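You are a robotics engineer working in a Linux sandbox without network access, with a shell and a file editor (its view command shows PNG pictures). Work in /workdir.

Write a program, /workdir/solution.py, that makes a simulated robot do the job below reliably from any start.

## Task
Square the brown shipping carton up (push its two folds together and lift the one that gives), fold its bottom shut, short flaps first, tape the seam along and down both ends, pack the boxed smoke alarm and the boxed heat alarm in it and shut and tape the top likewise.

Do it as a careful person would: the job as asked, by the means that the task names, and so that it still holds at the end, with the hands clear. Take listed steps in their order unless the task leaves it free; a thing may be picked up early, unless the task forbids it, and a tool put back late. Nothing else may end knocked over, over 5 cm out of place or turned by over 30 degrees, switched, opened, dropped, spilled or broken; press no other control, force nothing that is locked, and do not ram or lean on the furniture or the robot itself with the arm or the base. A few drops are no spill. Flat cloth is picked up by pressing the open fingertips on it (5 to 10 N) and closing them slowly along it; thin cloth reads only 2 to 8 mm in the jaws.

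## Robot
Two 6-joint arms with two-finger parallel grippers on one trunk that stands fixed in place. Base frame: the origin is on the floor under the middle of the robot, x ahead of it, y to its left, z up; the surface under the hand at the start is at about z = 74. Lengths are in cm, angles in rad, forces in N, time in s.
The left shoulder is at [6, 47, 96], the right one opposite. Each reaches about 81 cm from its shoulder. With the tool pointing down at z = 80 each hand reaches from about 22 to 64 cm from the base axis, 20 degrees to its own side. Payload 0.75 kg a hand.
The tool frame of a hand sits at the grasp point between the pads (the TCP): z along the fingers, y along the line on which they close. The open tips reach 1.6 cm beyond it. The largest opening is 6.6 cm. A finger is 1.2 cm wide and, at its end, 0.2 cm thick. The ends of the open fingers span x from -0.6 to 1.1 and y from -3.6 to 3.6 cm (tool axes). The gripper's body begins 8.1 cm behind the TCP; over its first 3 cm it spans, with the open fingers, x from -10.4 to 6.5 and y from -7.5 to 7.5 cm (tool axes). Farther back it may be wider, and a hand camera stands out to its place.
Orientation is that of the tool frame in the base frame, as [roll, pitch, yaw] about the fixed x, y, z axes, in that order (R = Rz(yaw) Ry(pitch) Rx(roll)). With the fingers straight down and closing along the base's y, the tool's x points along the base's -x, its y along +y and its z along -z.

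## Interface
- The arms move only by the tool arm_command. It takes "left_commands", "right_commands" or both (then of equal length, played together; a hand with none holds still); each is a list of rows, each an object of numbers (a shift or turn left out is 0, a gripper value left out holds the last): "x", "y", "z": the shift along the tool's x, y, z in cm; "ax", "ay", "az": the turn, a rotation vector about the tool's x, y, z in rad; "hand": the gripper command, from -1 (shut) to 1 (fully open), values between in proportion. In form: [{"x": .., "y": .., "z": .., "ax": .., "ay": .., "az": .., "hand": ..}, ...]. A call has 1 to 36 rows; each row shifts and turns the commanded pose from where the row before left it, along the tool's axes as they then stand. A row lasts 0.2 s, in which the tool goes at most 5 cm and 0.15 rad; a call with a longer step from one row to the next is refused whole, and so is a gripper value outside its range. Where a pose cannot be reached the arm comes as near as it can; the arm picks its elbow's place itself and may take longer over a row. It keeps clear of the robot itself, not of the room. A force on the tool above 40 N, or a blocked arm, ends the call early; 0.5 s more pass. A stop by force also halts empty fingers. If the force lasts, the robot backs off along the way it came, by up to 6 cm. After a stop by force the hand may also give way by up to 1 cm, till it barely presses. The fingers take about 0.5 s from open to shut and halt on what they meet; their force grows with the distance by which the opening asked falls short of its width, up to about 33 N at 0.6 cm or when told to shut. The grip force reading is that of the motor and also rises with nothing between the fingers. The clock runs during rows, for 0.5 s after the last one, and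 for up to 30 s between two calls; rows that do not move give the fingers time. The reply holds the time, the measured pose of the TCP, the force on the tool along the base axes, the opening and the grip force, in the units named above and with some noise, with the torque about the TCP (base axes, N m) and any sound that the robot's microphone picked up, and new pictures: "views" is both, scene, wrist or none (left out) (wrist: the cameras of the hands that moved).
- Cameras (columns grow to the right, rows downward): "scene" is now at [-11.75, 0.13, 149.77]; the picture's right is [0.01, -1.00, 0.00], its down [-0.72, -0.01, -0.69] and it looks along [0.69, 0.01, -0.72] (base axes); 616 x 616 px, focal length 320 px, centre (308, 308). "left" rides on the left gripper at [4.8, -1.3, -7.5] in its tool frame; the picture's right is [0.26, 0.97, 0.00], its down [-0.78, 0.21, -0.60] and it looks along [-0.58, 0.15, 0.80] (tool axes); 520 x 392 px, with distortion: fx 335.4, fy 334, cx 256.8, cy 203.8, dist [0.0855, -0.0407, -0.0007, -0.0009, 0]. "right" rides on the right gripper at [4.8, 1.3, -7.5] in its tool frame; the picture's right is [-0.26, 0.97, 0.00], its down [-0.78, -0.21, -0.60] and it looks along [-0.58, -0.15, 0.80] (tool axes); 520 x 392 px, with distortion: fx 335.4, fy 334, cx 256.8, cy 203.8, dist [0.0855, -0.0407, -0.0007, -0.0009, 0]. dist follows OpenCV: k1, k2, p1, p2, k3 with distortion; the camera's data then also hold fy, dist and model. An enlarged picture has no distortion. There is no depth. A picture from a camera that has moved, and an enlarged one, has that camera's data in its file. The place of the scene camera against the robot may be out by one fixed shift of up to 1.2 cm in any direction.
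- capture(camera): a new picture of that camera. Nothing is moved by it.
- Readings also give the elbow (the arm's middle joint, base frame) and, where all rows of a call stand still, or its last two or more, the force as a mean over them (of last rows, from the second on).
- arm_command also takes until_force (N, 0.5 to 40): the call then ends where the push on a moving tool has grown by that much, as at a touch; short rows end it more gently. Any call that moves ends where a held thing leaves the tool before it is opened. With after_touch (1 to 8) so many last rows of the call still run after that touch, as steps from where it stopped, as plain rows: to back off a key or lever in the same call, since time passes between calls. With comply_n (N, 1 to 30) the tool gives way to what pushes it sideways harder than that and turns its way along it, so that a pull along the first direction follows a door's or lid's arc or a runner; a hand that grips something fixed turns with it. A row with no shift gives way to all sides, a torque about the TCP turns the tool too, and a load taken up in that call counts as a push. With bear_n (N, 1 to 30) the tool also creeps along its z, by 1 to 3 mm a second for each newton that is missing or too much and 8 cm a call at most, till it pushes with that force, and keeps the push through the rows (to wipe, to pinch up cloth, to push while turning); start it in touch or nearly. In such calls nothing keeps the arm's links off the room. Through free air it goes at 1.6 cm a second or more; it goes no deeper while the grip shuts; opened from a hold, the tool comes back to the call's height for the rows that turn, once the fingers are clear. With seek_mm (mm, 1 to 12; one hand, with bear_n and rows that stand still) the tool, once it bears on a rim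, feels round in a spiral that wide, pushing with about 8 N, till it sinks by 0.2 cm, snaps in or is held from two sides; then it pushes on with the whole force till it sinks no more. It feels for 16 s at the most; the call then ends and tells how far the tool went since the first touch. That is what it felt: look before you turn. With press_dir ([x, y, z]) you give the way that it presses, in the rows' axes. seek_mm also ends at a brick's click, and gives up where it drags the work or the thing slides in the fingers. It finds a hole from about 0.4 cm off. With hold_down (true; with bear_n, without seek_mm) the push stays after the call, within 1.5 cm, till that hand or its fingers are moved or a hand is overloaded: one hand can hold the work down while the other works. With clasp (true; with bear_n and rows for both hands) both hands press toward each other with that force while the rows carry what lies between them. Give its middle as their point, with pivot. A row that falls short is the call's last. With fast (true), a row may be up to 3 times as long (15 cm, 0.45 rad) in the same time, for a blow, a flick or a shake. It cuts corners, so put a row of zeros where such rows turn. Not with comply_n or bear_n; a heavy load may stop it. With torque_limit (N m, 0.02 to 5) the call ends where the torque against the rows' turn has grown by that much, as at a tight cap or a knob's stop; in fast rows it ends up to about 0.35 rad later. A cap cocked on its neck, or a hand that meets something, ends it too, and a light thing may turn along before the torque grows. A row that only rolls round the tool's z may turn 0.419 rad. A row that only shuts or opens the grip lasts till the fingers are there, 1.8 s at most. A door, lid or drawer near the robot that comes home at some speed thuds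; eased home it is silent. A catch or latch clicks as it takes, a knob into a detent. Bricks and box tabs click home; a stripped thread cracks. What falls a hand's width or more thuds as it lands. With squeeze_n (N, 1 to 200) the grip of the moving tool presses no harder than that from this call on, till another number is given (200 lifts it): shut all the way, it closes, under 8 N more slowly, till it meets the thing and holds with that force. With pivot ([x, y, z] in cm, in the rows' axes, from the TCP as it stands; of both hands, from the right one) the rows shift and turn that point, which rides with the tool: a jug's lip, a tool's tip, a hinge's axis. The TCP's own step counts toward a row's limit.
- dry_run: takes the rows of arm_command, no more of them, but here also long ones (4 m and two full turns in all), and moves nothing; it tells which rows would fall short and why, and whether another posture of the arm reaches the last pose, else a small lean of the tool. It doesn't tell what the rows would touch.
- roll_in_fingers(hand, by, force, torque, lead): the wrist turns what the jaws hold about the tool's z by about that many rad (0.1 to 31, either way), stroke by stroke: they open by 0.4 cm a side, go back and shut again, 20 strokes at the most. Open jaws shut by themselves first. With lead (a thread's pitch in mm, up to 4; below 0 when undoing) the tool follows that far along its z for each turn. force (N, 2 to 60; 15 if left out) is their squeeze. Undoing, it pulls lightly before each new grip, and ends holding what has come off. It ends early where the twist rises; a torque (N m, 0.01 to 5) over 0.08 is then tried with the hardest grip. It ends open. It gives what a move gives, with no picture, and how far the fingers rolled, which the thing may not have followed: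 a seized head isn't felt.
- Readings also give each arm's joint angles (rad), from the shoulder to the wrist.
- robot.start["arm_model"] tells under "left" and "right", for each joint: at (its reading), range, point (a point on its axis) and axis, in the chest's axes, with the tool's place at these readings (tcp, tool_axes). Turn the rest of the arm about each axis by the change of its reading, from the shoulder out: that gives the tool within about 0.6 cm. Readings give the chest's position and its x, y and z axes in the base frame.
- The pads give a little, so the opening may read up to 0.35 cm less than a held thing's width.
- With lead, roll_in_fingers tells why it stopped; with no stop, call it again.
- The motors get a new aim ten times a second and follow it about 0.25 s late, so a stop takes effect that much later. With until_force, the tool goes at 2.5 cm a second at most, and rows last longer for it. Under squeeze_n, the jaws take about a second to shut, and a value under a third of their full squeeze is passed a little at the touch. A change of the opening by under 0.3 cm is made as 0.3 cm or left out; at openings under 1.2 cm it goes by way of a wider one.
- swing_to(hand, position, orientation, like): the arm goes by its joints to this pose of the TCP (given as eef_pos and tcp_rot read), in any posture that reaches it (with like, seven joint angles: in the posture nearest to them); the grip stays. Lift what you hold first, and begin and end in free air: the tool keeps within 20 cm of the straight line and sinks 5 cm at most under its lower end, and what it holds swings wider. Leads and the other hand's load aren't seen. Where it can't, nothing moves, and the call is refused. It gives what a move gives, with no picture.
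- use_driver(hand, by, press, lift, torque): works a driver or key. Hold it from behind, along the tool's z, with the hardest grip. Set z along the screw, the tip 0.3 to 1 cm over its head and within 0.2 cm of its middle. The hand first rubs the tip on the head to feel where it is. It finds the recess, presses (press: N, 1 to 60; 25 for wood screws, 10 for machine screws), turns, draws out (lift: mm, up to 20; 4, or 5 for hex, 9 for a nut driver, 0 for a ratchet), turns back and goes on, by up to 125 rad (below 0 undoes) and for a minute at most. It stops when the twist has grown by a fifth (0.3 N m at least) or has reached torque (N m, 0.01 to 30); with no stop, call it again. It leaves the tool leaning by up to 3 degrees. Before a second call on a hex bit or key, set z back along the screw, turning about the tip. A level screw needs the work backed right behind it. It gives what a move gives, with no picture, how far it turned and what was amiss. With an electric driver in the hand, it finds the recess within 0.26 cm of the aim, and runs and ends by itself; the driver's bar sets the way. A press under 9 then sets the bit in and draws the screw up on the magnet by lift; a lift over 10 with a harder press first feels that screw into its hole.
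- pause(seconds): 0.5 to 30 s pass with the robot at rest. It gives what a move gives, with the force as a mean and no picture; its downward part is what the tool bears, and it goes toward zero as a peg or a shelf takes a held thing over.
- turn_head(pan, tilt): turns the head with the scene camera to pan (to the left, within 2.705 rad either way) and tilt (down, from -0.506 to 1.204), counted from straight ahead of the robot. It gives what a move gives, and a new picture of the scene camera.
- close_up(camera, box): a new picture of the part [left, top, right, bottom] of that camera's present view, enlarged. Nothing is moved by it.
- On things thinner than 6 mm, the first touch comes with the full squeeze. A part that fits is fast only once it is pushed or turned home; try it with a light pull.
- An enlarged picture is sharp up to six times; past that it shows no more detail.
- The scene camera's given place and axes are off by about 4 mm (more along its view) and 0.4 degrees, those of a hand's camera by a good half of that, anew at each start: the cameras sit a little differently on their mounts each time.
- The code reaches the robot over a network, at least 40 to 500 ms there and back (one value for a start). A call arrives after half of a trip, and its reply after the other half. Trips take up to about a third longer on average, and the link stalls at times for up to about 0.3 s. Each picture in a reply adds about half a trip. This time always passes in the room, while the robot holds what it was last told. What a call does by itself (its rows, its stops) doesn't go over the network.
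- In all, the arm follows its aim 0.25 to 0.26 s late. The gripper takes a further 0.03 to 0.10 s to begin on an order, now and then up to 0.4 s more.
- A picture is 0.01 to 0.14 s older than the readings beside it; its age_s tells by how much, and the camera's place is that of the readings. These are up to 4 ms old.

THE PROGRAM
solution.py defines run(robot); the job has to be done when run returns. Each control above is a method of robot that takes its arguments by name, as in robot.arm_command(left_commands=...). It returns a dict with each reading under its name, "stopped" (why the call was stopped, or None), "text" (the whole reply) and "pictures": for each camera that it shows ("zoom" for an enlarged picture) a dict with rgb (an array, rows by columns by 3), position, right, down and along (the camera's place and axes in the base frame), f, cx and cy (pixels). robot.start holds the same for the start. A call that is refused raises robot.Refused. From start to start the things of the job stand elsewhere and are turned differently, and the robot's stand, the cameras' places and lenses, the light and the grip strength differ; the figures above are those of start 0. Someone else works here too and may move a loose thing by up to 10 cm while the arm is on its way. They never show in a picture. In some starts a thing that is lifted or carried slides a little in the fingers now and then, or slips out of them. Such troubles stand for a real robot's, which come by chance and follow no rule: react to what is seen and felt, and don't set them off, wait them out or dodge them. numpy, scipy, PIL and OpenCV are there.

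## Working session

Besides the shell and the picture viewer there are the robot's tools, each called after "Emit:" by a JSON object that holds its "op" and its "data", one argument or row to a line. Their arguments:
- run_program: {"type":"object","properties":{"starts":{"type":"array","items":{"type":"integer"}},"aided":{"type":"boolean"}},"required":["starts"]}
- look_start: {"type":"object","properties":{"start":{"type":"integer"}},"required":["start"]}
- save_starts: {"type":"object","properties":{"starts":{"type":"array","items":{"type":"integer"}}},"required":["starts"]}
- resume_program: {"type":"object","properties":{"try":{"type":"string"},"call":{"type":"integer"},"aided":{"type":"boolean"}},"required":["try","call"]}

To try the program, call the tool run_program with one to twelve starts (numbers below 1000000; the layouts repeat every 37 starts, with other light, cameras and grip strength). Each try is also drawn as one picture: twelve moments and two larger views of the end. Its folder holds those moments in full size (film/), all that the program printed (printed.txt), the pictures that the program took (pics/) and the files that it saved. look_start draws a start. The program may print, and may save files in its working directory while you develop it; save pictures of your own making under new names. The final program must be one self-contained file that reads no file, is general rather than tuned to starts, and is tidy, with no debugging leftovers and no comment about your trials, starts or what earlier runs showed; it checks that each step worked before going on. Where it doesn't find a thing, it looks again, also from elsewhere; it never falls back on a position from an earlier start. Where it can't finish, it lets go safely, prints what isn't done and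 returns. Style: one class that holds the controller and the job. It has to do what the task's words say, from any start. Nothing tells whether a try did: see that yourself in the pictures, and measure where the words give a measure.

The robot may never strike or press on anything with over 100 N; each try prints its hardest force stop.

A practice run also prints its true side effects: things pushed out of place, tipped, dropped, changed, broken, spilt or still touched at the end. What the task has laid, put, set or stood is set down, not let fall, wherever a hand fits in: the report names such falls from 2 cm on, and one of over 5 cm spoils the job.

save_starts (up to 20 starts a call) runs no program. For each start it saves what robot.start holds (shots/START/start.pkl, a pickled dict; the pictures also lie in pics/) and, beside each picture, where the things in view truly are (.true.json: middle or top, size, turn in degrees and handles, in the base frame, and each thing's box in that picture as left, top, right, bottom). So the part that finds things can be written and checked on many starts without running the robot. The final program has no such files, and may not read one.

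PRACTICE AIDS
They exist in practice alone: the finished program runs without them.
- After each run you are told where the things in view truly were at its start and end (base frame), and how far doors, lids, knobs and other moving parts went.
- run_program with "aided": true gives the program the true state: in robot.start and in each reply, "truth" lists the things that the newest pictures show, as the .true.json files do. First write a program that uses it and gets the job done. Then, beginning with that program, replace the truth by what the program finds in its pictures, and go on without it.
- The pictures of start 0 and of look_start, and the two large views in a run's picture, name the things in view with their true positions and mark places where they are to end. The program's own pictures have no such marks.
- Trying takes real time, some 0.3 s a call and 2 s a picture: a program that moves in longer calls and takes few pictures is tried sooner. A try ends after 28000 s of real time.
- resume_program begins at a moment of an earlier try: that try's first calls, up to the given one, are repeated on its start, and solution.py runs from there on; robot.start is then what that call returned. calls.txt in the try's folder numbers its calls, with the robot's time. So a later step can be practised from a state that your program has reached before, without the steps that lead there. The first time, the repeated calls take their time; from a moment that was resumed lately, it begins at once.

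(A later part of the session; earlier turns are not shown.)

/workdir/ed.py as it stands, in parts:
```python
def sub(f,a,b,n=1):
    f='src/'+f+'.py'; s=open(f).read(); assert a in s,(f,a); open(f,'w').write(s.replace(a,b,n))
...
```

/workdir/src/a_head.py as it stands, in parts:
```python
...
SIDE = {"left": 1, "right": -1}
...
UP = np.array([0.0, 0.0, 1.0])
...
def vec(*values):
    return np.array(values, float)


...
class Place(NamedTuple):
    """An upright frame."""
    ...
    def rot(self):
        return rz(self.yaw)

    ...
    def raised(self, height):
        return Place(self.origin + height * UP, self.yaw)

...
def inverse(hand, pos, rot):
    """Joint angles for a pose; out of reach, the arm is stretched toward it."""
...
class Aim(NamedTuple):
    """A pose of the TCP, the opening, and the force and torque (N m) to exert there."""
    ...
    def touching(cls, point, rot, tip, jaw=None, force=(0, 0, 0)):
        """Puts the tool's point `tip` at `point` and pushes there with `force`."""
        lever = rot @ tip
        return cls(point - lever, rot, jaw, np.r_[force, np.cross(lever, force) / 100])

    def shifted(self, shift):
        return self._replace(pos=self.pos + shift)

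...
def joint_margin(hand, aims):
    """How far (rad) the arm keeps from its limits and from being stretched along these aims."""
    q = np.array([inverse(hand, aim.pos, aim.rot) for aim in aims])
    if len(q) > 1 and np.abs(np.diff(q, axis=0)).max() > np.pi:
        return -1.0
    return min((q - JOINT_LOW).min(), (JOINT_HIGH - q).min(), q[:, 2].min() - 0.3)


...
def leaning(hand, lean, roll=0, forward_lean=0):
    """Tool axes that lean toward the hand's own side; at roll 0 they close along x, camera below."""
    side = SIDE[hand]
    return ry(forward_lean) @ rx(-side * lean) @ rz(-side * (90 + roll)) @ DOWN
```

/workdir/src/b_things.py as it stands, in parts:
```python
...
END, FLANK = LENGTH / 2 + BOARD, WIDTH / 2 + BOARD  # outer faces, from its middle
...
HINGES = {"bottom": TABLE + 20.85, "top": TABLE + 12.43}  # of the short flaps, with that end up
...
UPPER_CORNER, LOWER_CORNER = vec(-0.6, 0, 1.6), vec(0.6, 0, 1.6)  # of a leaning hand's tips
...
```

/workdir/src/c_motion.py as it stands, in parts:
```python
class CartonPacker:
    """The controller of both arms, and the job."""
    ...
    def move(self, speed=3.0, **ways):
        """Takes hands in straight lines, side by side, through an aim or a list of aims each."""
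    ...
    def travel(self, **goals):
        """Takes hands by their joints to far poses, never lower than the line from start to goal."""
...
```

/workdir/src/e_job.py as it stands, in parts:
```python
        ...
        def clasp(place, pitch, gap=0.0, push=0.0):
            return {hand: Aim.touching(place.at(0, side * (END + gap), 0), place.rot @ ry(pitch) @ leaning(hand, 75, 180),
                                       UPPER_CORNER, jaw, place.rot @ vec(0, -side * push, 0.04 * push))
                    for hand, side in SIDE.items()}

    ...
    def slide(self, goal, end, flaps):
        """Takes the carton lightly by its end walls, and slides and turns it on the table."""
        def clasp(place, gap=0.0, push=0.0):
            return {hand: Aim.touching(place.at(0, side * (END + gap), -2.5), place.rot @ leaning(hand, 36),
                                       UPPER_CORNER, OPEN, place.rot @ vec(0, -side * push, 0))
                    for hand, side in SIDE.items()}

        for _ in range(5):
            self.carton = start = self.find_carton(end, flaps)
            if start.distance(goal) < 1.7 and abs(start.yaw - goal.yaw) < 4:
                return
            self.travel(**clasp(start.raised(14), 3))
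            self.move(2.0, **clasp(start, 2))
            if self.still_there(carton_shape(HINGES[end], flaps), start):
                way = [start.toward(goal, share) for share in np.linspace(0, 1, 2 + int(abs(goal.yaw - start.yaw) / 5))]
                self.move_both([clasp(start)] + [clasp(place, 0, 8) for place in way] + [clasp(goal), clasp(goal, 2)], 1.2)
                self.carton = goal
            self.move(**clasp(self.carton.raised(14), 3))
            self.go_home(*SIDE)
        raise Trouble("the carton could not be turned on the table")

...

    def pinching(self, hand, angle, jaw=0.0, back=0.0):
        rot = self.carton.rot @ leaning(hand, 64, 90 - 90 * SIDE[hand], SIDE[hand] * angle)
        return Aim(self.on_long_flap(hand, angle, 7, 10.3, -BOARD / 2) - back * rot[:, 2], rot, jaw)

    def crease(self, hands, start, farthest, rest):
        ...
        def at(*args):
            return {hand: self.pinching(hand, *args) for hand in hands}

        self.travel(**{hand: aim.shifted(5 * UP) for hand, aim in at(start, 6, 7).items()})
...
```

```bash
cd /workdir && cat src/b_vision.py src/c_motion.py
```

```text
# ---------------------------------------------------------------------------- seeing
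# A shape is a function of the camera's place in the thing's own frame. It gives, for each
# colour, the convex solids of that colour as sets of points.

def cuboid(xs, ys, zs):
    return np.array(list(product(xs, ys, zs)), float)


SHUT_FINGERS = np.vstack([cuboid((-0.35, 0.35), (-0.1, 0.1), [1.6]), cuboid((-1.5, 1.5), (-1.35, 1.35), [-1.5])])

SEEN_TIP = vec(0, 0, 1.25)  # where a picture shows them to end
CAMERA_PLAY = vec(0.8, 0.8, 0.8, 0.006, 0.006, 0.006)  # how far the camera may be off (cm, rad) ...
JOINT_PLAY = np.radians([0.5, 0.3, 0.4, 2, 2, 2])  # ... and the joints
# Where the fingertips are shown: x, distance to either side, z, lean and forward lean.
POSTURES = ((28, 30, 102, 0, 10), (26, 14, 94, 0, 25), (34, 12, 96, 0, 15), (36, 6, 92, 45, -5),
            (38, 8, 94, 50, -15), (26, 6, 98, 60, 20), (26, 26, 102, 60, 25), (38, 28, 92, 40, 35),
            (36, 30, 94, 35, -20), (26, 30, 102, 25, -10))


def box_shape(colour):
    x, y, z = BOX / vec(2, 2, 1)

    def shape(eye):
        sides = [cuboid([end], (-y, y), (0, z)) for end in (-x, x) if eye[0] / end > 1]
        return {colour: [cuboid((-x, x), (-y, y), (z - 2.2, z))] + sides}
    return shape


def cylinder(x, y, radius, zs):
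    return np.array([(x + radius * cos(a), y + radius * sin(a), z) for z in zs for a in range(0, 360, 15)])


def gun_shape(eye):
    handle = np.array([(x, -1.69 + 1.2 * cos(a), 2.9 + 1.8 * sin(a)) for x in (-15.35, -2.2) for a in range(0, 360, 30)])
    roll, roller = cylinder(3.8, 0.92, 5.35, (0.55, 5.35)), cylinder(*GUN_ROLLER[:2], 1.1, (0.55, 5.35))
    edge_on = abs(unit(eye)[2]) < 0.3
    return {"red": [handle], "roll": [np.vstack([roll, roller]) if edge_on else roll]}


def tube_shape(eye, angle=2.0):
    """The carton lying on a long wall, from its left fold, its short walls at that angle."""
    angle = np.clip(angle, 0, 135)
    wall, out = WIDTH * vec(cos(angle), sin(angle)), BOARD * vec(-sin(angle), cos(angle))
    left, right, lift = vec(0, BOARD), vec(LENGTH, BOARD), vec(0, BOARD)
    section = [left - lift, right - lift, right - out, right + wall - out,
               right + wall + lift, left + wall + lift, left + wall + out, left + out]
    return {"card": [np.array([(x, -across, z) for across, z in section for x in (-TUBE / 2, TUBE / 2)])]}


def flat_shape(eye):
    return {"card": [tube_shape(eye)["card"][0] + vec(0, FLAT / 2, 0)]}


def carton_shape(hinges, flaps):
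    """The standing carton, its long flaps at about that angle."""
    def shape(eye, shear=0.0, bend=0.0):
        angle = min(flaps + bend, SHUT)
        rim = FLANK - FLAP * sin(angle)
        points = np.vstack([cuboid((-FLANK, FLANK), (-END, END), (TABLE - hinges, 1.2 * BOARD)),
                            cuboid((-rim, rim), (BOARD - END, END - BOARD), [BOARD + FLAP * cos(angle)])])
        return {"card": [points @ np.array([[1, sin(shear), 0], [0, 1, 0], [0, 0, 1]])]}
    return shape


def tints(rgb):
    """Brightness, redness and yellowness of each pixel; shadows change only the first."""
    red, green, blue = cv2.split(np.log(cv2.GaussianBlur(rgb.astype(np.float32), (0, 0), 0.9) + 4))
    return np.dstack([np.maximum(red, blue), red - green, green - blue])


class View:
    """A picture of the scene camera, whose place and axes are put right by `correction`."""

    def __init__(self, picture, correction, table_tint=np.zeros(3)):
        self.picture, self.tint = picture, tints(picture["rgb"]) - table_tint.astype(np.float32)
        self.correct(correction)
        light, red, yellow = cv2.split(self.tint)
        grey = np.clip(-5 * (red + yellow + 0.1), 0, 1) * (red > -0.35)
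        doubt = 1 - grey * np.clip(0.1 - light, 0.6, 0.9)  # grey may be the robot, in front of the thing

        def evidence(excess):
            excess = np.clip(excess, -1, 1)
            return np.where(excess < 0, excess * doubt, excess)

        is_red, is_tape = (red - 0.6 * yellow - 0.3) / 0.15, np.minimum(yellow - 0.22, red - 0.15) / 0.06
        self.evidence = {"card": evidence((red + 0.6 * yellow - 0.06) / 0.03), "red": evidence(is_red),
                         "blue": evidence((-red - 0.38) / 0.1), "tape": evidence(is_tape),
                         "roll": evidence(np.maximum(is_red, is_tape)), "dark": np.clip(np.minimum(-5 * (light + 0.95), 8 * (red + 0.4)), -1, 1)}

    def correct(self, correction):
        self.position = self.picture["position"] + correction[:3]
        self.axes = turn(correction[3:]) @ np.array([self.picture[axis] for axis in ("right", "down", "along")])

    def pixels(self, points):
        seen = (points - self.position) @ self.axes.T
        return self.picture["f"] * seen[..., :2] / seen[..., 2:] + vec(self.picture["cx"], self.picture["cy"])

    def scale(self, point):
        """Pixels to the centimetre at that point."""
        return self.picture["f"] / ((point - self.position) @ self.axes[2])

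    def sample(self, layer, points):
        columns, rows = np.clip(self.pixels(points), 0, vec(*layer.shape[1::-1]) - 1).astype(int).T
        return layer[rows, columns]

    def mask(self, solids, corner, size):
        mask = np.zeros(size[::-1], np.uint8)
        for solid in solids:
            outline = cv2.convexHull(np.round(16 * (self.pixels(solid) - corner - 0.5)).astype(np.int32))
            cv2.fillConvexPoly(mask, outline, 1, shift=4)
        return mask

    def cover(self, shape, place, *form):
        """The evidence within a shape's outline, in square centimetres and as a share of it."""
        total, area, rot = 0.0, 1.0, place.rot
        for colour, solids in shape(place.local(self.position), *form).items():
            layer, solids = self.evidence[colour], [place.origin + solid @ rot.T for solid in solids]
            pixels = self.pixels(np.vstack(solids))
            low = np.clip(pixels.min(axis=0).astype(int) - 1, 0, np.array(layer.shape[::-1]) - 1)
            high = np.clip(pixels.max(axis=0).astype(int) + 2, low + 1, layer.shape[::-1])
            mask = self.mask(solids, low, high - low)
            total += float((layer[low[1]:high[1], low[0]:high[0]] * mask).sum())
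            area += cv2.countNonZero(mask)
        return total / self.scale(place.origin) ** 2, total / area

    def climb(self, shape, posed, count):
        """The values near zero at which `posed` puts the shape over the most evidence."""
        values = np.zeros(count)
        for size in (2, -0.6, 0.3):
            simplex = values + size * np.eye(count + 1, count, -1)
            values = minimize(lambda values: -self.cover(shape, *posed(values))[0], values, method="Nelder-Mead",
                              options={"initial_simplex": simplex, "xatol": 0.03, "fatol": 0.3}).x
        return values

    def fit(self, shape, guess, *form):
        """The best place near the guess and the best form, and their share of evidence."""
        def posed(values):
            return (Place(guess.at(*values[:2], 0), guess.yaw + 4 * values[2]), *(form + 4 * values[3:]))

        best = posed(self.climb(shape, posed, 3 + len(form)))
        return (*best, self.cover(shape, *best)[1])

    def fit_grasp(self, shape, pose, grasp):
        """How a thing sits between pads that close along its y, and the share of evidence."""
        def slid(values):
            return Aim(grasp.pos + vec(values[0], 0, values[1]), ry(3 * values[2]) @ grasp.rot)

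        best = slid(self.climb(shape, lambda values: [Frame.held(pose, slid(values))], 3))
        return best, self.cover(shape, Frame.held(pose, best))[1]

    def search(self, shape, spots, yaws):
        """The likeliest place of a shape whose first solid is over one of the spots."""
        colour, solids = next(iter(shape(UP).items()))
        middle = solids[0].mean(axis=0)
        layer = cv2.dilate(self.evidence[colour], np.ones((5, 5)))
        spots = spots[self.sample(layer, spots + middle[2] * UP) > 0.5]
        places = [Place(spot - rz(yaw) @ (middle * vec(1, 1, 0)), yaw) for spot in spots for yaw in yaws]
        places = sorted(places, key=lambda place: -self.cover(shape, place)[0])[:5]
        places = [self.fit(shape, place)[0] for place in places]
        return max(places, key=lambda place: self.cover(shape, place)[0], default=None)

    def fingertips(self, pose):
        """The pixel at which the tips of a hand's shut fingers are seen, and how clearly."""
        tip = pose.pos + pose.rot @ TIP
        radius, reach = (int(size * self.scale(tip)) for size in (1.6, 3.5))
        corner = self.pixels(tip).astype(int) - radius
        disc = cv2.circle(np.zeros((2 * radius + 1,) * 2, np.float32), (radius, radius), radius, 1, -1)
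        fingers = self.mask([pose.pos + SHUT_FINGERS @ pose.rot.T], corner, disc.shape)
        template = disc * (fingers - fingers[disc > 0].mean()).astype(np.float32)
        window = cv2.getRectSubPix(self.evidence["dark"], (2 * (radius + reach) + 1,) * 2,
                                   tuple(map(float, corner + radius)))
        _, match, _, found = cv2.minMaxLoc(cv2.matchTemplate(window, template, cv2.TM_CCORR))
        return self.pixels(tip) + found - reach, match / np.abs(template).sum()


class CartonPacker:
    """The controller of both arms, and the job."""

    def __init__(self, robot):
        self.robot = robot
        self.reply = robot.start
        self.aim, self.commanded, self.loaded, self.heading, self.trim = {}, {}, {}, {}, {}
        self.jaw = {hand: None for hand in SIDE}
        self.correction = np.zeros(6)  # of the scene camera: a shift and a turn
        self.offset = {hand: np.zeros(6) for hand in SIDE}  # of the joints, from what they read
        self.table_tint = np.zeros(3)
        self.overview = None
        self.gripping = None  # the hand that has a box or the gun
        self.carton = None
        self.gun_rest, self.gun_grasp = None, GUN_GRASP
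        self.heard = []
        for hand in SIDE:
            self.restart_from(hand, self.reading(hand))

    # ------------------------------------------------------------------------ motion

    def reading(self, hand):
        rot = Rotation.from_euler("xyz", self.reply[hand + "_tcp_rot"]).as_matrix()
        return Aim(np.array(self.reply[hand + "_eef_pos"], float), rot)

    def measured(self, hand):
        return offset_pose(hand, self.reading(hand), self.offset[hand])

    def tool_point(self, hand, tip):
        pose = self.measured(hand)
        return pose.pos + pose.rot @ tip

    def miss(self, hand):
        """How far the hand reads off its aim."""
        return self.measured(hand).pos - self.aim[hand].pos

    def opening(self, hand):
        return self.reply[hand + "_gripper_width"]

    def restart_from(self, hand, pose):
        self.commanded[hand], self.aim[hand] = pose, offset_pose(hand, pose, self.offset[hand])
        self.loaded[hand] = inverse(hand, pose.pos, pose.rot) + self.offset[hand]
        self.heading[hand], self.trim[hand] = np.zeros(6), np.zeros(6)

    def command_for(self, hand, aim):
        """The pose to command so that the soft, sticky joints come to rest at the aim."""
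        q = inverse(hand, aim.pos, aim.rot)
        pos, rot, jacobian = forward(hand, q)
        if np.linalg.norm(pos - aim.pos) > 1.5:
            raise Trouble(f"the {hand} hand cannot reach {aim.pos.round()}")
        lever = jacobian.T @ np.r_[UP, np.cross(-0.1 * rot[:, 2], UP)]
        loaded = q + (jacobian.T @ aim.wrench + SAG * lever) / STIFFNESS
        self.heading[hand] = np.clip(self.heading[hand] + (loaded - self.loaded[hand]) / 0.002, -1, 1)
        self.loaded[hand] = loaded
        friction = FRICTION + SHOULDER_FRICTION * abs(lever[1]) * np.eye(6)[1]
        q = loaded + friction * self.heading[hand] + self.trim[hand] - self.offset[hand]
        low = JOINT_LOW + vec(0, 0, 0.22, 0, -0.1, 0)
        return Aim(*forward(hand, np.clip(q, low + 0.01, JOINT_HIGH - 0.01))[:2], aim.jaw)

    def play(self, steps):
        """Runs one row per aim; `steps` has a list of equal length for each moving hand."""
        hands = list(steps)
        poses, sources = [[self.commanded[hand] for hand in hands]], []
        for index, aims in enumerate(zip(*steps.values())):
            before, after = poses[-1], [self.command_for(hand, aim) for hand, aim in zip(hands, aims)]
            parts = max(a.steps_to(b, 4.9, 0.145) for a, b in zip(before, after))
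            poses += [[a.toward(b, (i + 1) / parts) for a, b in zip(before, after)] for i in range(parts)]
            sources += [index] * parts
        for first in range(0, len(sources), 36):
            chunk = poses[first:first + 37]
            self.reply = self.robot.arm_command(**{
                hand + "_commands": [self.row(hand, a[i], b[i]) for a, b in zip(chunk, chunk[1:])]
                for i, hand in enumerate(hands)})
            self.heard += re.findall("rip|snap", "".join(re.findall("heard:.*", self.reply["text"])))
            if self.reply["stopped"] or "out of reach" in self.reply["text"]:
                row = re.search(r"row (\d+)", self.reply["stopped"] or "")
                done = sources[min(first + int(row.group(1)), len(sources) - 1)] if row else 0
                rest = {hand: aims[done:] for hand, aims in steps.items()}
                return self.after_stop(rest)
            self.commanded.update(zip(hands, chunk[-1]))
        self.aim.update({hand: aims[-1] for hand, aims in steps.items()})

    def after_stop(self, rest):
        """Goes on if the jaws merely lost touch with something that they were pushing."""
        reason, aims = self.reply["stopped"], dict(self.aim)
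        for hand in SIDE if reason else rest:
            self.restart_from(hand, self.reading(hand))
            self.jaw[hand] = None
        if not reason or "left the tool" not in reason or (self.gripping and f"({self.gripping} hand)" in reason):
            raise Stopped(reason or "a pose was out of reach")
        count = len(next(iter(rest.values())))
        self.play({hand: rest.get(hand, [aims[hand]] * count) for hand in SIDE})

    def row(self, hand, before, after):
        values = np.r_[(after.pos - before.pos) @ before.rot, rotvec(before.rot.T @ after.rot)]
        row = dict(zip(("x", "y", "z", "ax", "ay", "az"), values.tolist()))
        if after.jaw is not None and after.jaw != self.jaw[hand]:
            self.jaw[hand] = after.jaw
            row["hand"] = 2 * after.jaw / OPEN - 1
        return row

    def move(self, speed=3.0, **ways):
        """Takes hands in straight lines, side by side, through an aim or a list of aims each."""
        ways = {hand: [self.aim[hand]] + (way if isinstance(way, list) else [way]) for hand, way in ways.items()}
        steps = {hand: [] for hand in ways}
        for leg in range(1, min(map(len, ways.values()))):
            count = max(way[leg - 1].steps_to(way[leg], speed, 0.04 + 0.03 * speed) for way in ways.values())
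            for hand, way in ways.items():
                steps[hand] += [way[leg - 1].toward(way[leg], (i + 1) / count) for i in range(count)]
        self.play(steps)

    def move_both(self, pairs, speed=3.0):
        self.move(speed, **{hand: [pair[hand] for pair in pairs] for hand in pairs[0]})

    def travel(self, **goals):
        """Takes hands by their joints to far poses, never lower than the line from start to goal."""
        ends = {hand: [inverse(hand, aim.pos, aim.rot) for aim in (self.aim[hand], goal)]
                for hand, goal in goals.items()}
        count = 2 + int(max((np.abs(b - a) * vec(15, 13, 11, 8, 8, 7.5)).max() for a, b in ends.values()))
        outline, shares, steps = hand_outline(OPEN), np.linspace(0, 1, count + 1), {}
        for hand, (start, end) in ends.items():
            poses = [forward(hand, start + share * (end - start))[:2] for share in shares]
            lows = np.array([pos[2] + (outline @ rot[2]).min() for pos, rot in poses])
            lifts = np.maximum(lows[0] + shares * (lows[-1] - lows[0]) - lows, 0)
            steps[hand] = [self.aim[hand].toward(goals[hand], share)._replace(pos=pos + lift * UP, rot=rot)
                           for share, (pos, rot), lift in zip(shares, poses, lifts)][1:]
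        self.play(steps)

    def settle(self, *hands, tolerance=0.15, tries=3):
        """Trims the commands until hands in free air read what they are aimed at."""
        for _ in range(tries):
            off = [hand for hand in hands if np.linalg.norm(self.miss(hand)) > tolerance]
            if not off:
                return
            for hand in off:
                aim, pose = self.aim[hand], self.measured(hand)
                error = inverse(hand, aim.pos, aim.rot) - inverse(hand, pose.pos, pose.rot)
                self.trim[hand] = np.clip(self.trim[hand] + 0.8 * error, -0.04, 0.04)
                self.heading[hand] = np.where(np.abs(error) > 0.0015, np.sign(error), self.heading[hand])
            self.play({hand: [self.aim[hand]] for hand in off})

    def felt(self, hand):
        """The force on the hand beyond the one it is aimed to exert, judged by how its joints are bent."""
        aim, pose = self.aim[hand], self.measured(hand)
        q = inverse(hand, pose.pos, pose.rot)
        bent = q - inverse(hand, aim.pos, aim.rot)
        return np.linalg.lstsq(forward(hand, q)[2][:3].T / STIFFNESS[:, None], bent, rcond=None)[0]

    def touch_down(self, *hands):
        """Lowers hands until they rest on something, and aims them at where they rest."""
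        for _ in range(16):
            free = [hand for hand in hands if self.felt(hand)[2] < 5 and self.miss(hand)[2] < 0.45]
            if not free:
                self.aim.update({hand: self.aim[hand].shifted(self.miss(hand)[2] * UP) for hand in hands})
                return
            self.move(0.11, **{hand: self.aim[hand].shifted(-0.2 * UP) for hand in free})
        raise Trouble("a hand found nothing to rest on")

    def grip(self, hand):
        self.play({hand: [self.aim[hand]._replace(jaw=0)] * 3})
        self.gripping = hand

    def release(self, hand, jaw=OPEN):
        self.gripping = None
        self.play({hand: [self.aim[hand]._replace(jaw=jaw)] * 3})

    def lift(self, height, *hands):
        """Takes the push off and then raises hands straight up from where they are."""
        relaxed = {hand: self.aim[hand].slack()._replace(pos=self.measured(hand).pos) for hand in hands}
        self.move(2.0, **{hand: [aim, aim.shifted(height * UP)] for hand, aim in relaxed.items()})

    def anchor(self, hand):
        """Gives a hand in free air a commanded pose that is known exactly."""
        pose = self.reading(hand).shifted(UP)
        joints = np.insert(inverse(hand, pose.pos, pose.rot) * JOINT_SIGN[hand], 2, 0)
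        self.reply = self.robot.swing_to(hand=hand, position=pose.pos.tolist(), like=joints.tolist(),
                                         orientation=Rotation.from_matrix(pose.rot).as_euler("xyz").tolist())
        self.restart_from(hand, pose)

    def go_home(self, *hands):
        for hand in hands:
            self.trim[hand] = np.zeros(6)
        self.travel(**{hand: Aim(vec(30, SIDE[hand] * 40, 112), leaning(hand, 20, -60)) for hand in hands})
```

```bash
cd /workdir && cat src/d_see.py src/z_dev.py build.py k4.py ed.py grid.py
```

```text
    # ------------------------------------------------------------------------ looking

    def look(self, centre=None, size=0):
        """The scene, or so many centimetres all round a point of it."""
        if centre is None or self.overview is None:
            picture = self.robot.capture(camera="scene")["pictures"]["scene"]
            self.overview = View(picture, self.correction, self.table_tint)
        if centre is None:
            return self.overview
        limit = vec(*self.overview.tint.shape[1::-1])
        half = min(size * self.overview.scale(centre), limit.min() / 2)
        middle = np.clip(self.overview.pixels(centre), half, limit - half)
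        box = np.r_[middle - half, middle + half].astype(int).tolist()
        return View(self.robot.close_up(camera="scene", box=box)["pictures"]["zoom"], self.correction, self.table_tint)

    def look_at(self, shape, place):
        points = np.vstack(sum(shape(UP).values(), []))
        low, high = points.min(axis=0), points.max(axis=0)
        return self.look(place.at(*(low + high) / 2), np.linalg.norm(high - low) / 2 + 7)

    def face(self, pan=0.0, tilt=1.1):
        self.reply = self.robot.turn_head(pan=pan, tilt=tilt)
        self.overview = View(self.reply["pictures"]["scene"], self.correction, self.table_tint)

    def edge_on(self, hand, point, lean, forward_lean):
        """Shut fingertips at that point, turned so that the scene camera sees their sharp outline."""
        along = leaning(hand, lean, 0, forward_lean)[:, 2]
        closing = unit(np.cross(along, point - self.overview.position))
        return Aim.touching(point, np.column_stack([np.cross(closing, along), closing, along]), TIP, 0)

    def sight_fingertips(self):
        """Shows the fingertips to the scene camera in many postures; gives the clear sightings."""
        sightings = []
        for x, spread, z, *leans in POSTURES:
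            middle = vec(x, -8, z)
            self.travel(**{hand: self.edge_on(hand, middle + vec(0, side * spread, 0), *leans)
                           for hand, side in SIDE.items()})
            view = self.look(middle, spread + 8)
            for hand in SIDE:
                pixel, match = view.fingertips(self.reading(hand))
                self.note("tip", hand, self.tool_point(hand, TIP), (pixel - view.pixels(self.tool_point(hand, TIP))) / view.scale(middle), match)
                if match > 0.75:
                    sightings.append((hand, self.reading(hand), view, pixel))
        self.go_home(*SIDE)
        return sightings

    def calibrate(self):
        """Learns the table's colour, how the camera sits and how far the joints stand from what they read."""
        self.face()
        tint = self.overview.sample(self.overview.tint, cuboid(range(28, 54), range(-70, 10), [TABLE]))
        tint = tint[tint[:, 2] > 0.6 * np.percentile(tint[:, 2], 60)]
        self.table_tint = np.median(tint[tint[:, 1] < np.percentile(tint[:, 1], 20) + 0.03], axis=0)

        def misses(values):
            self.correction = values[:6] * CAMERA_PLAY
            self.offset = dict(zip(SIDE, values[6:].reshape(2, 6) * JOINT_PLAY))
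            for hand, reading, view, pixel in sightings:
                view.correct(self.correction)
                pose = offset_pose(hand, reading, self.offset[hand])
                tip = pose.pos + pose.rot @ SEEN_TIP
                yield (view.pixels(tip) - pixel) / view.scale(tip)

        def errors(values):
            spreads = np.ravel(list(misses(values))) / 0.12
            return np.r_[spreads / (1 + spreads ** 2 / 4) ** 0.25, values]

        sightings = []
        for _ in range(3):
            self.offset = {hand: np.zeros(6) for hand in SIDE}
            sightings += self.sight_fingertips()
            for limit in (1.0, 0.5, 0.5):
                values = least_squares(errors, np.zeros(18)).x
                sightings = [seen for seen, miss in zip(sightings, list(misses(values))) if np.hypot(*miss) < limit]
            self.note("calibrated", len(sightings), self.correction * np.repeat([1, 57.3], 3), *[57.3 * o for o in self.offset.values()], np.std(list(misses(values))))
            if all(sum(seen[0] == hand for seen in sightings) >= 7 for hand in SIDE):
                self.overview = None
                return
        raise Trouble("the fingertips were not seen clearly")

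    def find(self, name, shape, spots, yaws, guess=None, form=()):
        """Looks for a thing where it is expected, then all over, then with the head turned."""
        for gaze in ((), (), (0.35, 0.95), (-0.45, 0.95)):
            if gaze:
                self.face(*gaze)
            if guess is None:
                guess = self.look().search(shape, spots, yaws)
            place, share = None, 0
            if guess is not None:
                place, *_, share = self.look_at(shape, guess).fit(shape, guess, *form)
            if gaze:
                self.face()
            self.note("seen", name, place, share)
            if share > 0.3 and place.distance(guess) < 5:
                return place
            guess = None
        raise Trouble(f"the {name} was not found")

    def still_there(self, shape, place):
        """Whether a thing is where it was found, as far as a hand next to it lets that be seen."""
        view = self.look_at(shape, place)
        best = view.fit(shape, place)[0]
        (area, share), (best_area, _) = view.cover(shape, place), view.cover(shape, best)
        self.note("still", place, best, area, best_area, share)
        return share > 0.05 and (best_area < 1.1 * area + 2 and best_area < area + 25 or best.distance(place) < 0.5)

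    def find_box(self, name):
        spots = np.vstack([cuboid(range(-14, 18, 2), range(-24, 24, 2), [DECK]),
                           cuboid(range(20, 72, 2), range(-44, 42, 2), [TABLE])])
        return self.find(name, box_shape(BOXES[name]), spots, range(0, 180, 30))

    def find_gun(self):
        spots = cuboid(range(20, 64, 2), range(-80, -28, 2), [TABLE])
        return self.find("tape gun", gun_shape, spots, range(-180, 180, 20))

    def find_flat(self):
        spots = cuboid(range(24, 60, 4), range(-44, 16, 4), [TABLE])
        return self.find("flat carton", flat_shape, spots, range(-45, 46, 15))

    def find_tube(self, fold):
        """The left fold of the lying carton, and the angle of its short walls."""
        view = self.look(fold.at(0, -16, 6), 32)
        fits = [view.fit(tube_shape, fold, angle) for angle in (10, 40, 80)]
        fold, angle, share = max(fits, key=lambda fit: view.cover(tube_shape, *fit[:2])[0])
        self.note("seen", "tube", fold, share, angle)
        return fold, np.clip(angle, 0, 135)

    def find_carton(self, end, flaps):
        spots = cuboid(range(22, 60, 3), range(-36, 20, 3), [HINGES[end]])
        guess = self.carton._replace(origin=np.r_[self.carton.origin[:2], HINGES[end]])
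        return self.find("carton", carton_shape(HINGES[end], flaps), spots, guess.yaw + np.arange(-45, 46, 15),
                         guess, [0.0, 0.0] if flaps == UPRIGHT else [0.0])

# ============================================================================ DEV
import sys, base64, json, pickle, time, traceback
np.set_printoptions(precision=2, suppress=True, linewidth=170)
STATE, FIRST, LAST, NOTES, LOUD = None, 0, 99, True, False
#CONFIG


def fmt(x):
    if isinstance(x, Place): return '(%.1f %.1f %.1f|%.0f)' % (*x.origin, x.yaw)
    if isinstance(x, (float, np.floating)): return '%.2f' % x
    return str(x)


def log(*a, loud=False):
    s = ' '.join(map(fmt, a)); open('log.txt', 'a').write(s + '\n')
    if loud or LOUD: print(s)


class Counting:
    def __init__(self, robot, n):
        self._r, self.n, self.start, self.Refused, self.heard, self.T, self.pic = robot, n, robot.start, robot.Refused, [], {}, None

    def __getattr__(self, name):
        def call(**kw):
            self.n += 1
            r = getattr(self._r, name)(**kw)
            if r.get('pictures'):
                self.pic = next(iter(r['pictures'].values())); self.truth = r.get('truth') or []
                self.T = {t['name'].replace('brown shipping carton ', ''): t for t in self.truth}
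            for l in r['text'].split('\n'):
                if l.startswith('heard'):
                    self.heard.append(l[7:])
                    if set(l[7:].replace(',', ' ').split()) - {'rip', 'snap'}: log('  HEARD', self.n, l[:100], loud=True)
                elif name not in ('dry_run', 'capture', 'close_up', 'turn_head') and not l.startswith(('hardest', 'stops so', 'time', 'left_', 'right_', 'chest', 'head', 'left joints', 'right joints', 'truth')) and l.strip():
                    log('  TEXT', self.n, l[:200], loud=True)
            return r
        return call


def true_place(T, name, guess):
    if name in BOXES:
        t = T['boxed ' + name]; return Place(vec(*t['centre'][:2], t['foot_top_z'][0]), guess.yaw + wrap(t['yaw'] - guess.yaw, 180))
    if name == 'tape gun':
        t = T['red tape gun']; return Place(vec(*t['centre'][:2], TABLE), t['yaw'])
    if name == 'carton': return true_carton(T, guess)
    t = T['inside']; p = Place(vec(*t['top'][:2], TABLE), t['yaw'] + 90)
    return Place(p.at(5.7, 12 if name == 'tube' else -8.5, 0), p.yaw)


class Dev(CartonPacker):
    def save(self, tag, **more):
        cam, name = self.robot.pic, 'g%03d_%s' % (self.robot.n, tag.replace(' ', '_'))
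        cv2.imwrite(name + '.png', cam['rgb'][:, :, ::-1])
        json.dump({k: (v.tolist() if hasattr(v, 'tolist') else v) for k, v in cam.items() if k != 'rgb'} | {'truth': self.robot.truth, 'corr': self.correction.tolist(), 'tint': self.table_tint.tolist(), 'read': {k: v for k, v in self.reply.items() if k.startswith(('left', 'right'))}} | more, open(name + '.json', 'w'))

    def state(self):
        T = self.robot.T; g = lambda n, k='now': T.get(n, {}).get(k)
        try: c = fmt(true_carton(T, self.carton))
        except Exception: c = ''
        r = lambda x: '-' if x is None else '%.0f' % x
        return f"| {c} wall {r(g('left wall'))} B {' '.join(r(g(n + ' bottom flap')) for n in ('left', 'right', 'front', 'back'))} T {' '.join(r(g(n + ' top flap')) for n in ('left', 'right', 'front', 'back'))}" + self.gun_state()

    def gun_state(self):
        t = self.robot.T.get('red tape gun')
        if not t or t['centre'][2] < 82 or 'handles' not in t: return ''
        try: K = true_carton(self.robot.T, self.carton)
        except Exception: return ''
        c, h = K.local(np.array(t['centre']))[0], K.local(np.array(t['handles'][0]))[0]
        return ' gun x %.1f tilt %s' % (c + (c - h) * 1.5, t.get('tilt'))

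    def note(self, tag, *a, loud=False):
        s = ''
        if tag == 'seen':
            if a[1] is not None:
                self.save(a[0], place=[*a[1].origin, a[1].yaw])
                try:
                    t = true_place(self.robot.T, a[0], a[1]); e = (a[1].origin - t.origin)[:2]; s = 'ERR %.2f %.2f %.1f' % (*e, wrap(a[1].yaw - t.yaw))
                    loud = np.abs(e).max() > 1 and a[2] > 0.45
                    if a[0] in ('carton', 'tube'): s += ' ' + self.state()
                except Exception: pass
        elif tag == 'tip': self.save(tag)
        elif tag == 'still': self.save(tag, place=[*a[0].origin, a[0].yaw])
        elif tag not in ('roll', 'calibrated') and not tag.startswith('q ') and (NOTES is True or any(tag.startswith(n) for n in NOTES) or tag in ('end', 'failed')):
            self.look(self.carton.origin if self.carton else vec(38, -10, 80), 30); self.save(tag); s = self.state()
        log(self.robot.n, tag, *a, ' '.join(self.robot.heard), s, loud=loud); self.robot.heard.clear()

    def checkpoint(self, tag):
        st = {k: v for k, v in self.__dict__.items() if k not in ('robot', 'reply', 'overview')}
        plain = lambda v: ({'_t': type(v).__name__, 'v': tuple(v)} if isinstance(v, (Aim, Place)) else {k: plain(x) for k, x in v.items()} if isinstance(v, dict) else v)
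        open('cp_%03d_%s.b64' % (self.robot.n, tag.replace(' ', '_')), 'wb').write(base64.b64encode(pickle.dumps((self.robot.n, plain(st)))))
        log('==', self.robot.n, 't=%.0f' % self.reply['time'], tag)


def true_carton(T, guess):
    yaws = [np.degrees(np.arctan2(t['axis'][1], t['axis'][0])) for n, t in T.items() if 'flap' in n and n[0] in 'fb']
    yaws = yaws or [np.degrees(np.arctan2(t['axis'][1], t['axis'][0])) + 90 for n, t in T.items() if 'flap' in n]
    yaw = guess.yaw + np.mean([wrap(y + 90 - guess.yaw, 180) for y in yaws])
    walls = {n: np.array(T[n]['centre']) for n in ('left wall', 'right wall', 'back wall', 'brown shipping carton') if n in T}
    for a, b in (('left wall', 'right wall'), ('back wall', 'brown shipping carton')):
        if a in walls and b in walls: return Place((walls[a] + walls[b]) / 2, yaw)
    cs = []
    for n, w in walls.items():
        d = rz(yaw) @ (vec(0, 12.17, 0) if n[0] in 'lr' else vec(8.67, 0, 0))
        cs.append(min((w + d, w - d), key=lambda c: np.linalg.norm((c - guess.origin)[:2])))
    return Place(np.mean(cs, axis=0), yaw)


def run(robot):
    n, st = pickle.loads(base64.b64decode(STATE)) if STATE else (0, {})
    job = Dev(Counting(robot, n))
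    rich = lambda v: ({'Aim': Aim, 'Place': Place}[v['_t']](*v['v']) if '_t' in v else {k: rich(x) for k, x in v.items()}) if isinstance(v, dict) else v
    job.__dict__.update(rich(st))
    try:
        if 'custom' in globals(): return custom(job)
        for i, (name, step) in enumerate(job.steps()):
            if FIRST <= i <= LAST:
                job.checkpoint('%d %s' % (i, name)); step()
        job.checkpoint('%d end' % (LAST + 1)); job.note('end', loud=True)
    except Exception:
        log('FAILED', repr(sys.exc_info()[1])[:200], [f'{f.name}:{f.lineno}' for f in traceback.extract_tb(sys.exc_info()[2])][1:], loud=True); job.note('failed', loud=True)
import sys,glob,re
# build.py final | build.py [first last] [cp=run:call] [truth=0] [notes=a,b] [x=file]
parts=''.join(open(f).read() for f in sorted(glob.glob('src/[a-f]_*.py')))
a=sys.argv[1:]
if a==['final']:
    parts=re.sub(r'\n *self\.(note|checkpoint)\(.*','',parts)
    open('solution.py','w').write(parts.rstrip()+'\n'); sys.exit()
o=dict(x.split('=') for x in a if '=' in x); n=[int(x) for x in a if '=' not in x]
cfg=''
if n: cfg+='FIRST,LAST=%d,%d\n'%tuple(n)
if 'cp' in o:
    r,c=o['cp'].split(':'); f=glob.glob('runs/%s*/cp_%03d_*'%(r,int(c)))[0]; print(f); cfg+='STATE=%r\n'%open(f).read()
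if 'loud' in o: cfg+='LOUD=True\n'
if 'notes' in o: cfg+='NOTES=%r\n'%[x for x in o['notes'].split(',') if x]
open('solution.py','w').write(parts+open('src/z_dev.py').read().replace('#CONFIG',cfg)+(open(o['x']).read() if 'x' in o else ''))
import glob
exec(''.join(open(f).read() for f in sorted(glob.glob('src/[a-e]_*.py'))))
np.set_printoptions(precision=2,suppress=True,linewidth=170)
J=CartonPacker.__new__(CartonPacker)
for end in HINGES:
    for hand,side in SIDE.items():
        for lean in (30,36,45):
            ms=[]
            for p in (Place(vec(37.5,-14.5,HINGES[end]),49),Place(vec(39,-16,HINGES[end]),53),Place(vec(36,-17,HINGES[end]),45),Place(vec(38,-5,HINGES[end]),0)):
                ms.append(joint_margin(hand,[Aim.touching(p.at(0,side*(END+g),-2.5+h),p.rot@leaning(hand,lean),UPPER_CORNER) for g,h in((0,0),(2,0),(3,14))]))
            print(end,hand,lean,np.array(ms))
        J.carton=Place(vec(38,-5,HINGES[end]),0)
        print(' pinch',[round(joint_margin(hand,[J.pinching(hand,a,0,b) for b in (0,7)]),2) for a in (-35,-28,-11,0,35,60)])
def sub(f,a,b,n=1):
    f='src/'+f+'.py'; s=open(f).read(); assert a in s,(f,a); open(f,'w').write(s.replace(a,b,n))
def between(f,a,b,new):
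    f='src/'+f+'.py'; s=open(f).read(); i=s.index(a); j=s.index(b,i+1) if b else len(s); open(f,'w').write(s[:i]+new+s[j:])
import sys,cv2,numpy as np,glob,os
# grid.py run cols size names...
run=sorted(glob.glob('runs/*'))[-1] if sys.argv[1]=='-' else glob.glob('runs/'+sys.argv[1]+'*')[0]
cols=int(sys.argv[2]); S=int(sys.argv[3]); ims=[]
for n in sys.argv[4:]:
    for f in sorted(glob.glob(f'{run}/{n}.png')):
        im=cv2.imread(f); k=S/max(im.shape[:2]); im=cv2.resize(im,None,fx=k,fy=k,interpolation=cv2.INTER_AREA)
        im=(255*(im/255.)**0.75).astype(np.uint8)
        cv2.putText(im,os.path.basename(f)[:-4],(5,18),0,0.6,(0,255,255),2); ims.append(im)
H=max(i.shape[0] for i in ims)
ims=[cv2.copyMakeBorder(i,0,H-i.shape[0],0,S-i.shape[1],0) for i in ims]
while len(ims)%cols: ims.append(ims[0]*0)
cv2.imwrite('m.png',np.vstack([np.hstack(ims[i:i+cols]) for i in range(0,len(ims),cols)]))
print(run,len(ims))
```

```bash
cd /workdir && cat > k5.py <<'E'
import glob
exec(''.join(open(f).read() for f in sorted(glob.glob('src/[a-e]_*.py'))))
np.set_printoptions(precision=2,suppress=True,linewidth=170)
J=CartonPacker.__new__(CartonPacker)
for end in HINGES:
  for hand,side in SIDE.items():
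    for lean in (36,):
      for p in (Place(vec(37.5,-14.5,HINGES[end]),49),Place(vec(38,-5,HINGES[end]),0)):
        for g,h in((0,0),(2,0),(3,8),(3,14)):
            a=Aim.touching(p.at(0,side*(END+g),-2.5+h),p.rot@leaning(hand,lean),UPPER_CORNER)
            print(end,hand,lean,p.yaw,g,h,inverse(hand,a.pos,a.rot),round(joint_margin(hand,[a]),2))
J.carton=Place(vec(38,-5,HINGES['top']),0)
for a in (-35,-28,-22,-11,0):
  for b in (0,7):
    m=J.pinching('left',a,0,b); print(a,b,inverse('left',m.pos,m.rot)); 
E
python3 k5.py
```

```text
bottom left 36 49 0 0 [-1.3   0.45  1.49  0.52  0.72 -0.9 ] 0.62
bottom left 36 49 2 0 [-1.33  0.4   1.58  0.55  0.71 -0.95] 0.61
bottom left 36 49 3 8 [-1.34  0.3   1.46  0.45  0.91 -0.82] 0.81
bottom left 36 49 3 14 [-1.34  0.28  1.29  0.4   1.08 -0.73] 0.94
bottom left 36 0 0 0 [-0.69  0.3   1.73 -0.68  0.8   1.29] 0.7
bottom left 36 0 2 0 [-0.65  0.27  1.78 -0.7   0.81  1.34] 0.71
bottom left 36 0 3 8 [-0.63  0.16  1.66 -0.59  1.01  1.18] 0.91
bottom left 36 0 3 14 [-0.63  0.13  1.49 -0.54  1.17  1.06] 1.03
bottom right 36 49 0 0 [ 0.3   0.69  1.08  0.53  1.72 -2.14] 0.48
bottom right 36 49 2 0 [ 0.27  0.74  0.99  0.52  1.77 -2.15] 0.43
bottom right 36 49 3 8 [ 0.25  0.76  0.68  0.57  2.02 -2.  ] 0.18
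bottom right 36 49 3 14 [ 0.25  0.91  0.2   0.7   2.29 -1.77] -0.1
bottom right 36 0 0 0 [ 0.48  0.14  1.96  0.75  0.87 -1.55] 0.77
bottom right 36 0 2 0 [ 0.42  0.12  2.    0.76  0.89 -1.6 ] 0.79
bottom right 36 0 3 8 [ 0.4   0.    1.86  0.65  1.11 -1.42] 1.01
bottom right 36 0 3 14 [ 0.4  -0.04  1.7   0.6   1.26 -1.3 ] 0.93
top left 36 49 0 0 [-1.3   0.58  1.58  0.69  0.54 -1.11] 0.44
top left 36 49 2 0 [-1.33  0.54  1.66  0.74  0.53 -1.19] 0.43
top left 36 49 3 8 [-1.34  0.38  1.62  0.57  0.69 -0.99] 0.59
top left 36 49 3 14 [-1.34  0.31  1.52  0.48  0.84 -0.86] 0.74
top left 36 0 0 0 [-0.69  0.46  1.81 -0.87  0.63  1.54] 0.53
top left 36 0 2 0 [-0.65  0.42  1.87 -0.9   0.64  1.6 ] 0.54
top left 36 0 3 8 [-0.63  0.26  1.82 -0.72  0.8   1.38] 0.7
top left 36 0 3 14 [-0.63  0.18  1.71 -0.62  0.95  1.23] 0.85
top right 36 49 0 0 [ 0.3   0.79  1.18  0.52  1.54 -2.24] 0.43
top right 36 49 2 0 [ 0.27  0.83  1.1   0.51  1.58 -2.25] 0.39
top right 36 49 3 8 [ 0.25  0.77  0.95  0.52  1.78 -2.15] 0.42
top right 36 49 3 14 [ 0.25  0.75  0.78  0.55  1.94 -2.06] 0.26
top right 36 0 0 0 [ 0.48  0.32  2.05  0.96  0.69 -1.83] 0.59
top right 36 0 2 0 [ 0.42  0.3   2.09  0.96  0.71 -1.88] 0.61
top right 36 0 3 8 [ 0.4   0.12  2.02  0.77  0.89 -1.63] 0.79
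top right 36 0 3 14 [ 0.4   0.03  1.91  0.68  1.04 -1.48] 0.94
-35 0 [-1.03  0.17  2.38 -2.71  0.64 -2.73]
-35 7 [-0.95 -0.07  2.58 -2.57  0.63 -2.83]
-28 0 [-0.98  0.16  2.34 -2.52  0.6  -3.  ]
-28 7 [-0.88 -0.08  2.53 -2.31  0.6   3.14]
-22 0 [-0.94  0.16  2.3  -2.34  0.59  3.04]
-22 7 [-0.82 -0.08  2.48 -2.11  0.61  2.88]
-11 0 [-0.86  0.18  2.23 -2.03  0.62  2.63]
-11 7 [-0.72 -0.04  2.38 -1.81  0.69  2.47]
0 0 [-0.79  0.22  2.15 -1.81  0.7   2.28]
0 7 [-0.64  0.03  2.28 -1.62  0.8   2.18]
```

```bash
cd /workdir && cat > /tmp/p.py <<'E'
import sys; sys.path.insert(0,'/workdir')
from ed import *
sub('e_job','self.travel(**clasp(start.raised(14), 3))','self.travel(**clasp(start.raised(7), 4))')
sub('e_job','self.move(**clasp(self.carton.raised(14), 3))','self.move(**clasp(self.carton.raised(7), 4))')
sub('e_job','''    def pinching(self, hand, angle, jaw=0.0, back=0.0):
        rot = self.carton.rot @ leaning(hand, 64, 90 - 90 * SIDE[hand], SIDE[hand] * angle)
''','''    def pinching(self, hand, roll, angle, jaw=0.0, back=0.0):
        rot = self.carton.rot @ leaning(hand, 64, roll, SIDE[hand] * angle)
''')
sub('e_job','''            return {hand: self.pinching(hand, *args) for hand in hands}
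''','''            return {hand: self.pinching(hand, 0 if hand == "left" and farthest > 0 else 180, *args) for hand in hands}
''')
E
python3 /tmp/p.py; cat > k5.py <<'E'
import glob
exec(''.join(open(f).read() for f in sorted(glob.glob('src/[a-e]_*.py'))))
np.set_printoptions(precision=2,suppress=True,linewidth=170)
J=CartonPacker.__new__(CartonPacker)
for end in HINGES:
 J.carton=Place(vec(38,-5,HINGES[end]),0)
 for hand in SIDE:
  print(end,hand,[round(joint_margin(hand,[J.pinching(hand,180,a,0,b).shifted(h*UP) for b,h in ((0,0),(7,5))]),2) for a in (-35,-28,-11,0,20,35,60)])
E
python3 k5.py; python3 build.py 4 10 cp=071_start5:152 notes=aloft,over,on,far,spread,wedge,long,held,folded
```

```text
bottom left [np.float64(0.23), np.float64(0.28), np.float64(0.45), np.float64(0.59), np.float64(0.83), np.float64(0.92), np.float64(0.73)]
bottom right [np.float64(0.53), np.float64(0.59), np.float64(0.75), np.float64(0.87), np.float64(0.82), np.float64(0.71), np.float64(0.74)]
top left [np.float64(0.34), np.float64(0.37), np.float64(0.52), np.float64(0.6), np.float64(0.81), np.float64(0.77), np.float64(0.57)]
top right [np.float64(0.46), np.float64(0.53), np.float64(0.68), np.float64(0.76), np.float64(0.8), np.float64(0.76), np.float64(0.66)]
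runs/071_start5/cp_152_4_folding_the_bottom_shut.b64
```

Emit:
{"op": "resume_program", "data": {
  "try": "071_start5",
  "call": 152,
  "aided": true
}}

```text
start 5: the program ran to its end; ended at 492 s after 82 calls; force stops 0; side effects: sh smoke is still touched; sh heat is still touched; picture: runs/083_start5/film.png
truly, at the start (base frame, cm): brown shipping carton middle [34.3, -24.0, 74.2], turned -62.0 degrees; boxed smoke alarm middle [30.8, 4.6, 79.2], turned 70.0 degrees; brown shipping carton inside top [29.3, -26.7, 82.8], turned -62.0 degrees; boxed heat alarm middle [48.6, 4.4, 79.2], turned 162.0 degrees; brown shipping carton back wall middle [42.3, -39.0, 75.2], turned to 178.0 degrees (shut 90.0, open 0.0); brown shipping carton back bottom flap middle [32.9, -44.0, 75.2], turned to 0.0 degrees (shut 90.0, open 0.0); brown shipping carton back top flap middle [51.7, -34.1, 75.2], turned to -0.0 degrees (shut 90.0, open 0.0); brown shipping carton left top flap middle [41.7, -16.1, 74.9], turned to 0.0 degrees (shut 90.0, open 0.0); red tape gun middle [42.4, -63.8, 76.9], turned 5.0 degrees; brown shipping carton left wall middle [32.7, -20.9, 74.9], turned to 2.0 degrees (shut 90.0, open 0.0); brown shipping carton front bottom flap middle [24.9, -29.0, 74.2], turned to 0.0 degrees (shut 90.0, open 0.0); brown shipping carton front top flap middle [43.7, -19.0, 74.2], turned to 0.0 degrees (shut 90.0, open 0.0); brown shipping carton left bottom flap middle [23.6, -25.7, 74.9], turned to 0.0 degrees (shut 90.0, open 0.0); carton leaflet middle [72.3, -32.0, 87.3], turned -100.0 degrees
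truly, at the end (base frame, cm): brown shipping carton middle [30.0, -23.2, 88.9], turned -41.0 degrees; boxed smoke alarm middle [-2.1, 0.2, 88.5], turned -91.0 degrees; brown shipping carton inside top [35.7, -16.6, 94.6], turned -41.0 degrees; boxed heat alarm middle [9.0, -0.1, 88.5], turned -90.0 degrees; brown shipping carton front bottom flap middle [32.2, -20.7, 98.0], turned to 49.8 degrees (shut 90.0, open 0.0); brown shipping carton right bottom flap middle [41.7, -21.8, 95.0], turned to 87.3 degrees (shut 90.0, open 0.0); brown shipping carton right wall middle [44.9, -24.6, 88.9], turned to 89.9 degrees (shut 90.0, open 0.0); brown shipping carton back bottom flap middle [39.4, -12.5, 98.2], turned to 46.5 degrees (shut 90.0, open 0.0); brown shipping carton left bottom flap middle [29.8, -11.5, 95.0], turned to 87.3 degrees (shut 90.0, open 0.0); brown shipping carton front top flap middle [30.0, -23.2, 78.3], turned to -0.2 degrees (shut 90.0, open 0.0); brown shipping carton left wall middle [26.6, -8.6, 88.9], turned to 89.9 degrees (shut 90.0, open 0.0); brown shipping carton right top flap middle [44.9, -24.7, 78.7], turned to 0.0 degrees (shut 90.0, open 0.0); brown shipping carton back wall middle [41.4, -10.1, 88.9], turned to 90.1 degrees (shut 90.0, open 0.0); red tape gun middle [42.4, -63.8, 76.9], turned 5.0 degrees
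truly, parts that move: brown shipping carton back wall turns from 90 (shut) to 0 (open) degrees: 178 at the start, 90 to 178 on the way, 90.1 at the end; brown shipping carton back bottom flap turns from 90 (shut) to 0 (open) degrees: 0 at the start, -3.8 to 90.3 on the way, 46.5 at the end; brown shipping carton back top flap turns from 90 (shut) to 0 (open) degrees: -0 at the start, -2.1 to 2.9 on the way, 1.5 at the end; brown shipping carton left top flap turns from 90 (shut) to 0 (open) degrees: 0 at the start, 0 to 0 on the way, -0 at the end; brown shipping carton left wall turns from 90 (shut) to 0 (open) degrees: 2 at the start, 2 to 90 on the way, 89.9 at the end; brown shipping carton front bottom flap turns from 90 (shut) to 0 (open) degrees: 0 at the start, -4.3 to 89.6 on the way, 49.8 at the end; brown shipping carton front top flap turns from 90 (shut) to 0 (open) degrees: 0 at the start, -0.5 to 3.9 on the way, -0.2 at the end; brown shipping carton left bottom flap turns from 90 (shut) to 0 (open) degrees: 0 at the start, 0 to 102.8 on the way, 87.3 at the end
202 seen carton (36.0 -20.1 94.8|50) 0.84  ERR 2.30 -1.26 4.1 | (33.8 -18.8 88.9|46) wall 90 B 88 87 51 47 T - -0 0 -
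204 seen carton (35.3 -19.5 94.8|49) 0.85  ERR 1.56 -0.67 3.0 | (33.8 -18.8 88.9|46) wall 90 B 88 87 51 47 T - -0 0 -
211 seen carton (36.0 -20.1 94.8|52) 0.85  ERR 2.14 -1.13 3.0 | (33.9 -18.9 88.9|49) wall 90 B 88 87 51 47 T 0 -0 0 1
213 seen carton (36.3 -20.3 94.8|52) 0.84  ERR 2.40 -1.32 3.3 | (33.9 -18.9 88.9|49) wall 90 B 88 87 51 47 T 0 -0 0 1
220 seen carton (37.3 -16.4 94.8|51) 0.86  ERR 1.02 -0.31 2.6 | (36.3 -16.1 88.9|49) wall 90 B 87 87 50 46 T - 0 -0 -
227 seen carton (37.2 -16.6 94.8|51) 0.85  ERR 1.07 -0.35 2.7 | (36.1 -16.3 88.9|49) wall 90 B 87 87 50 46 T - 0 -0 -
FAILED Trouble('the carton could not be turned on the table') ['<lambda>:1316', 'tape:1279', 'slide:1040']
234 failed  | (35.8 -16.6 88.9|49) wall 90 B 87 87 50 46 T - 0 -0 -
```

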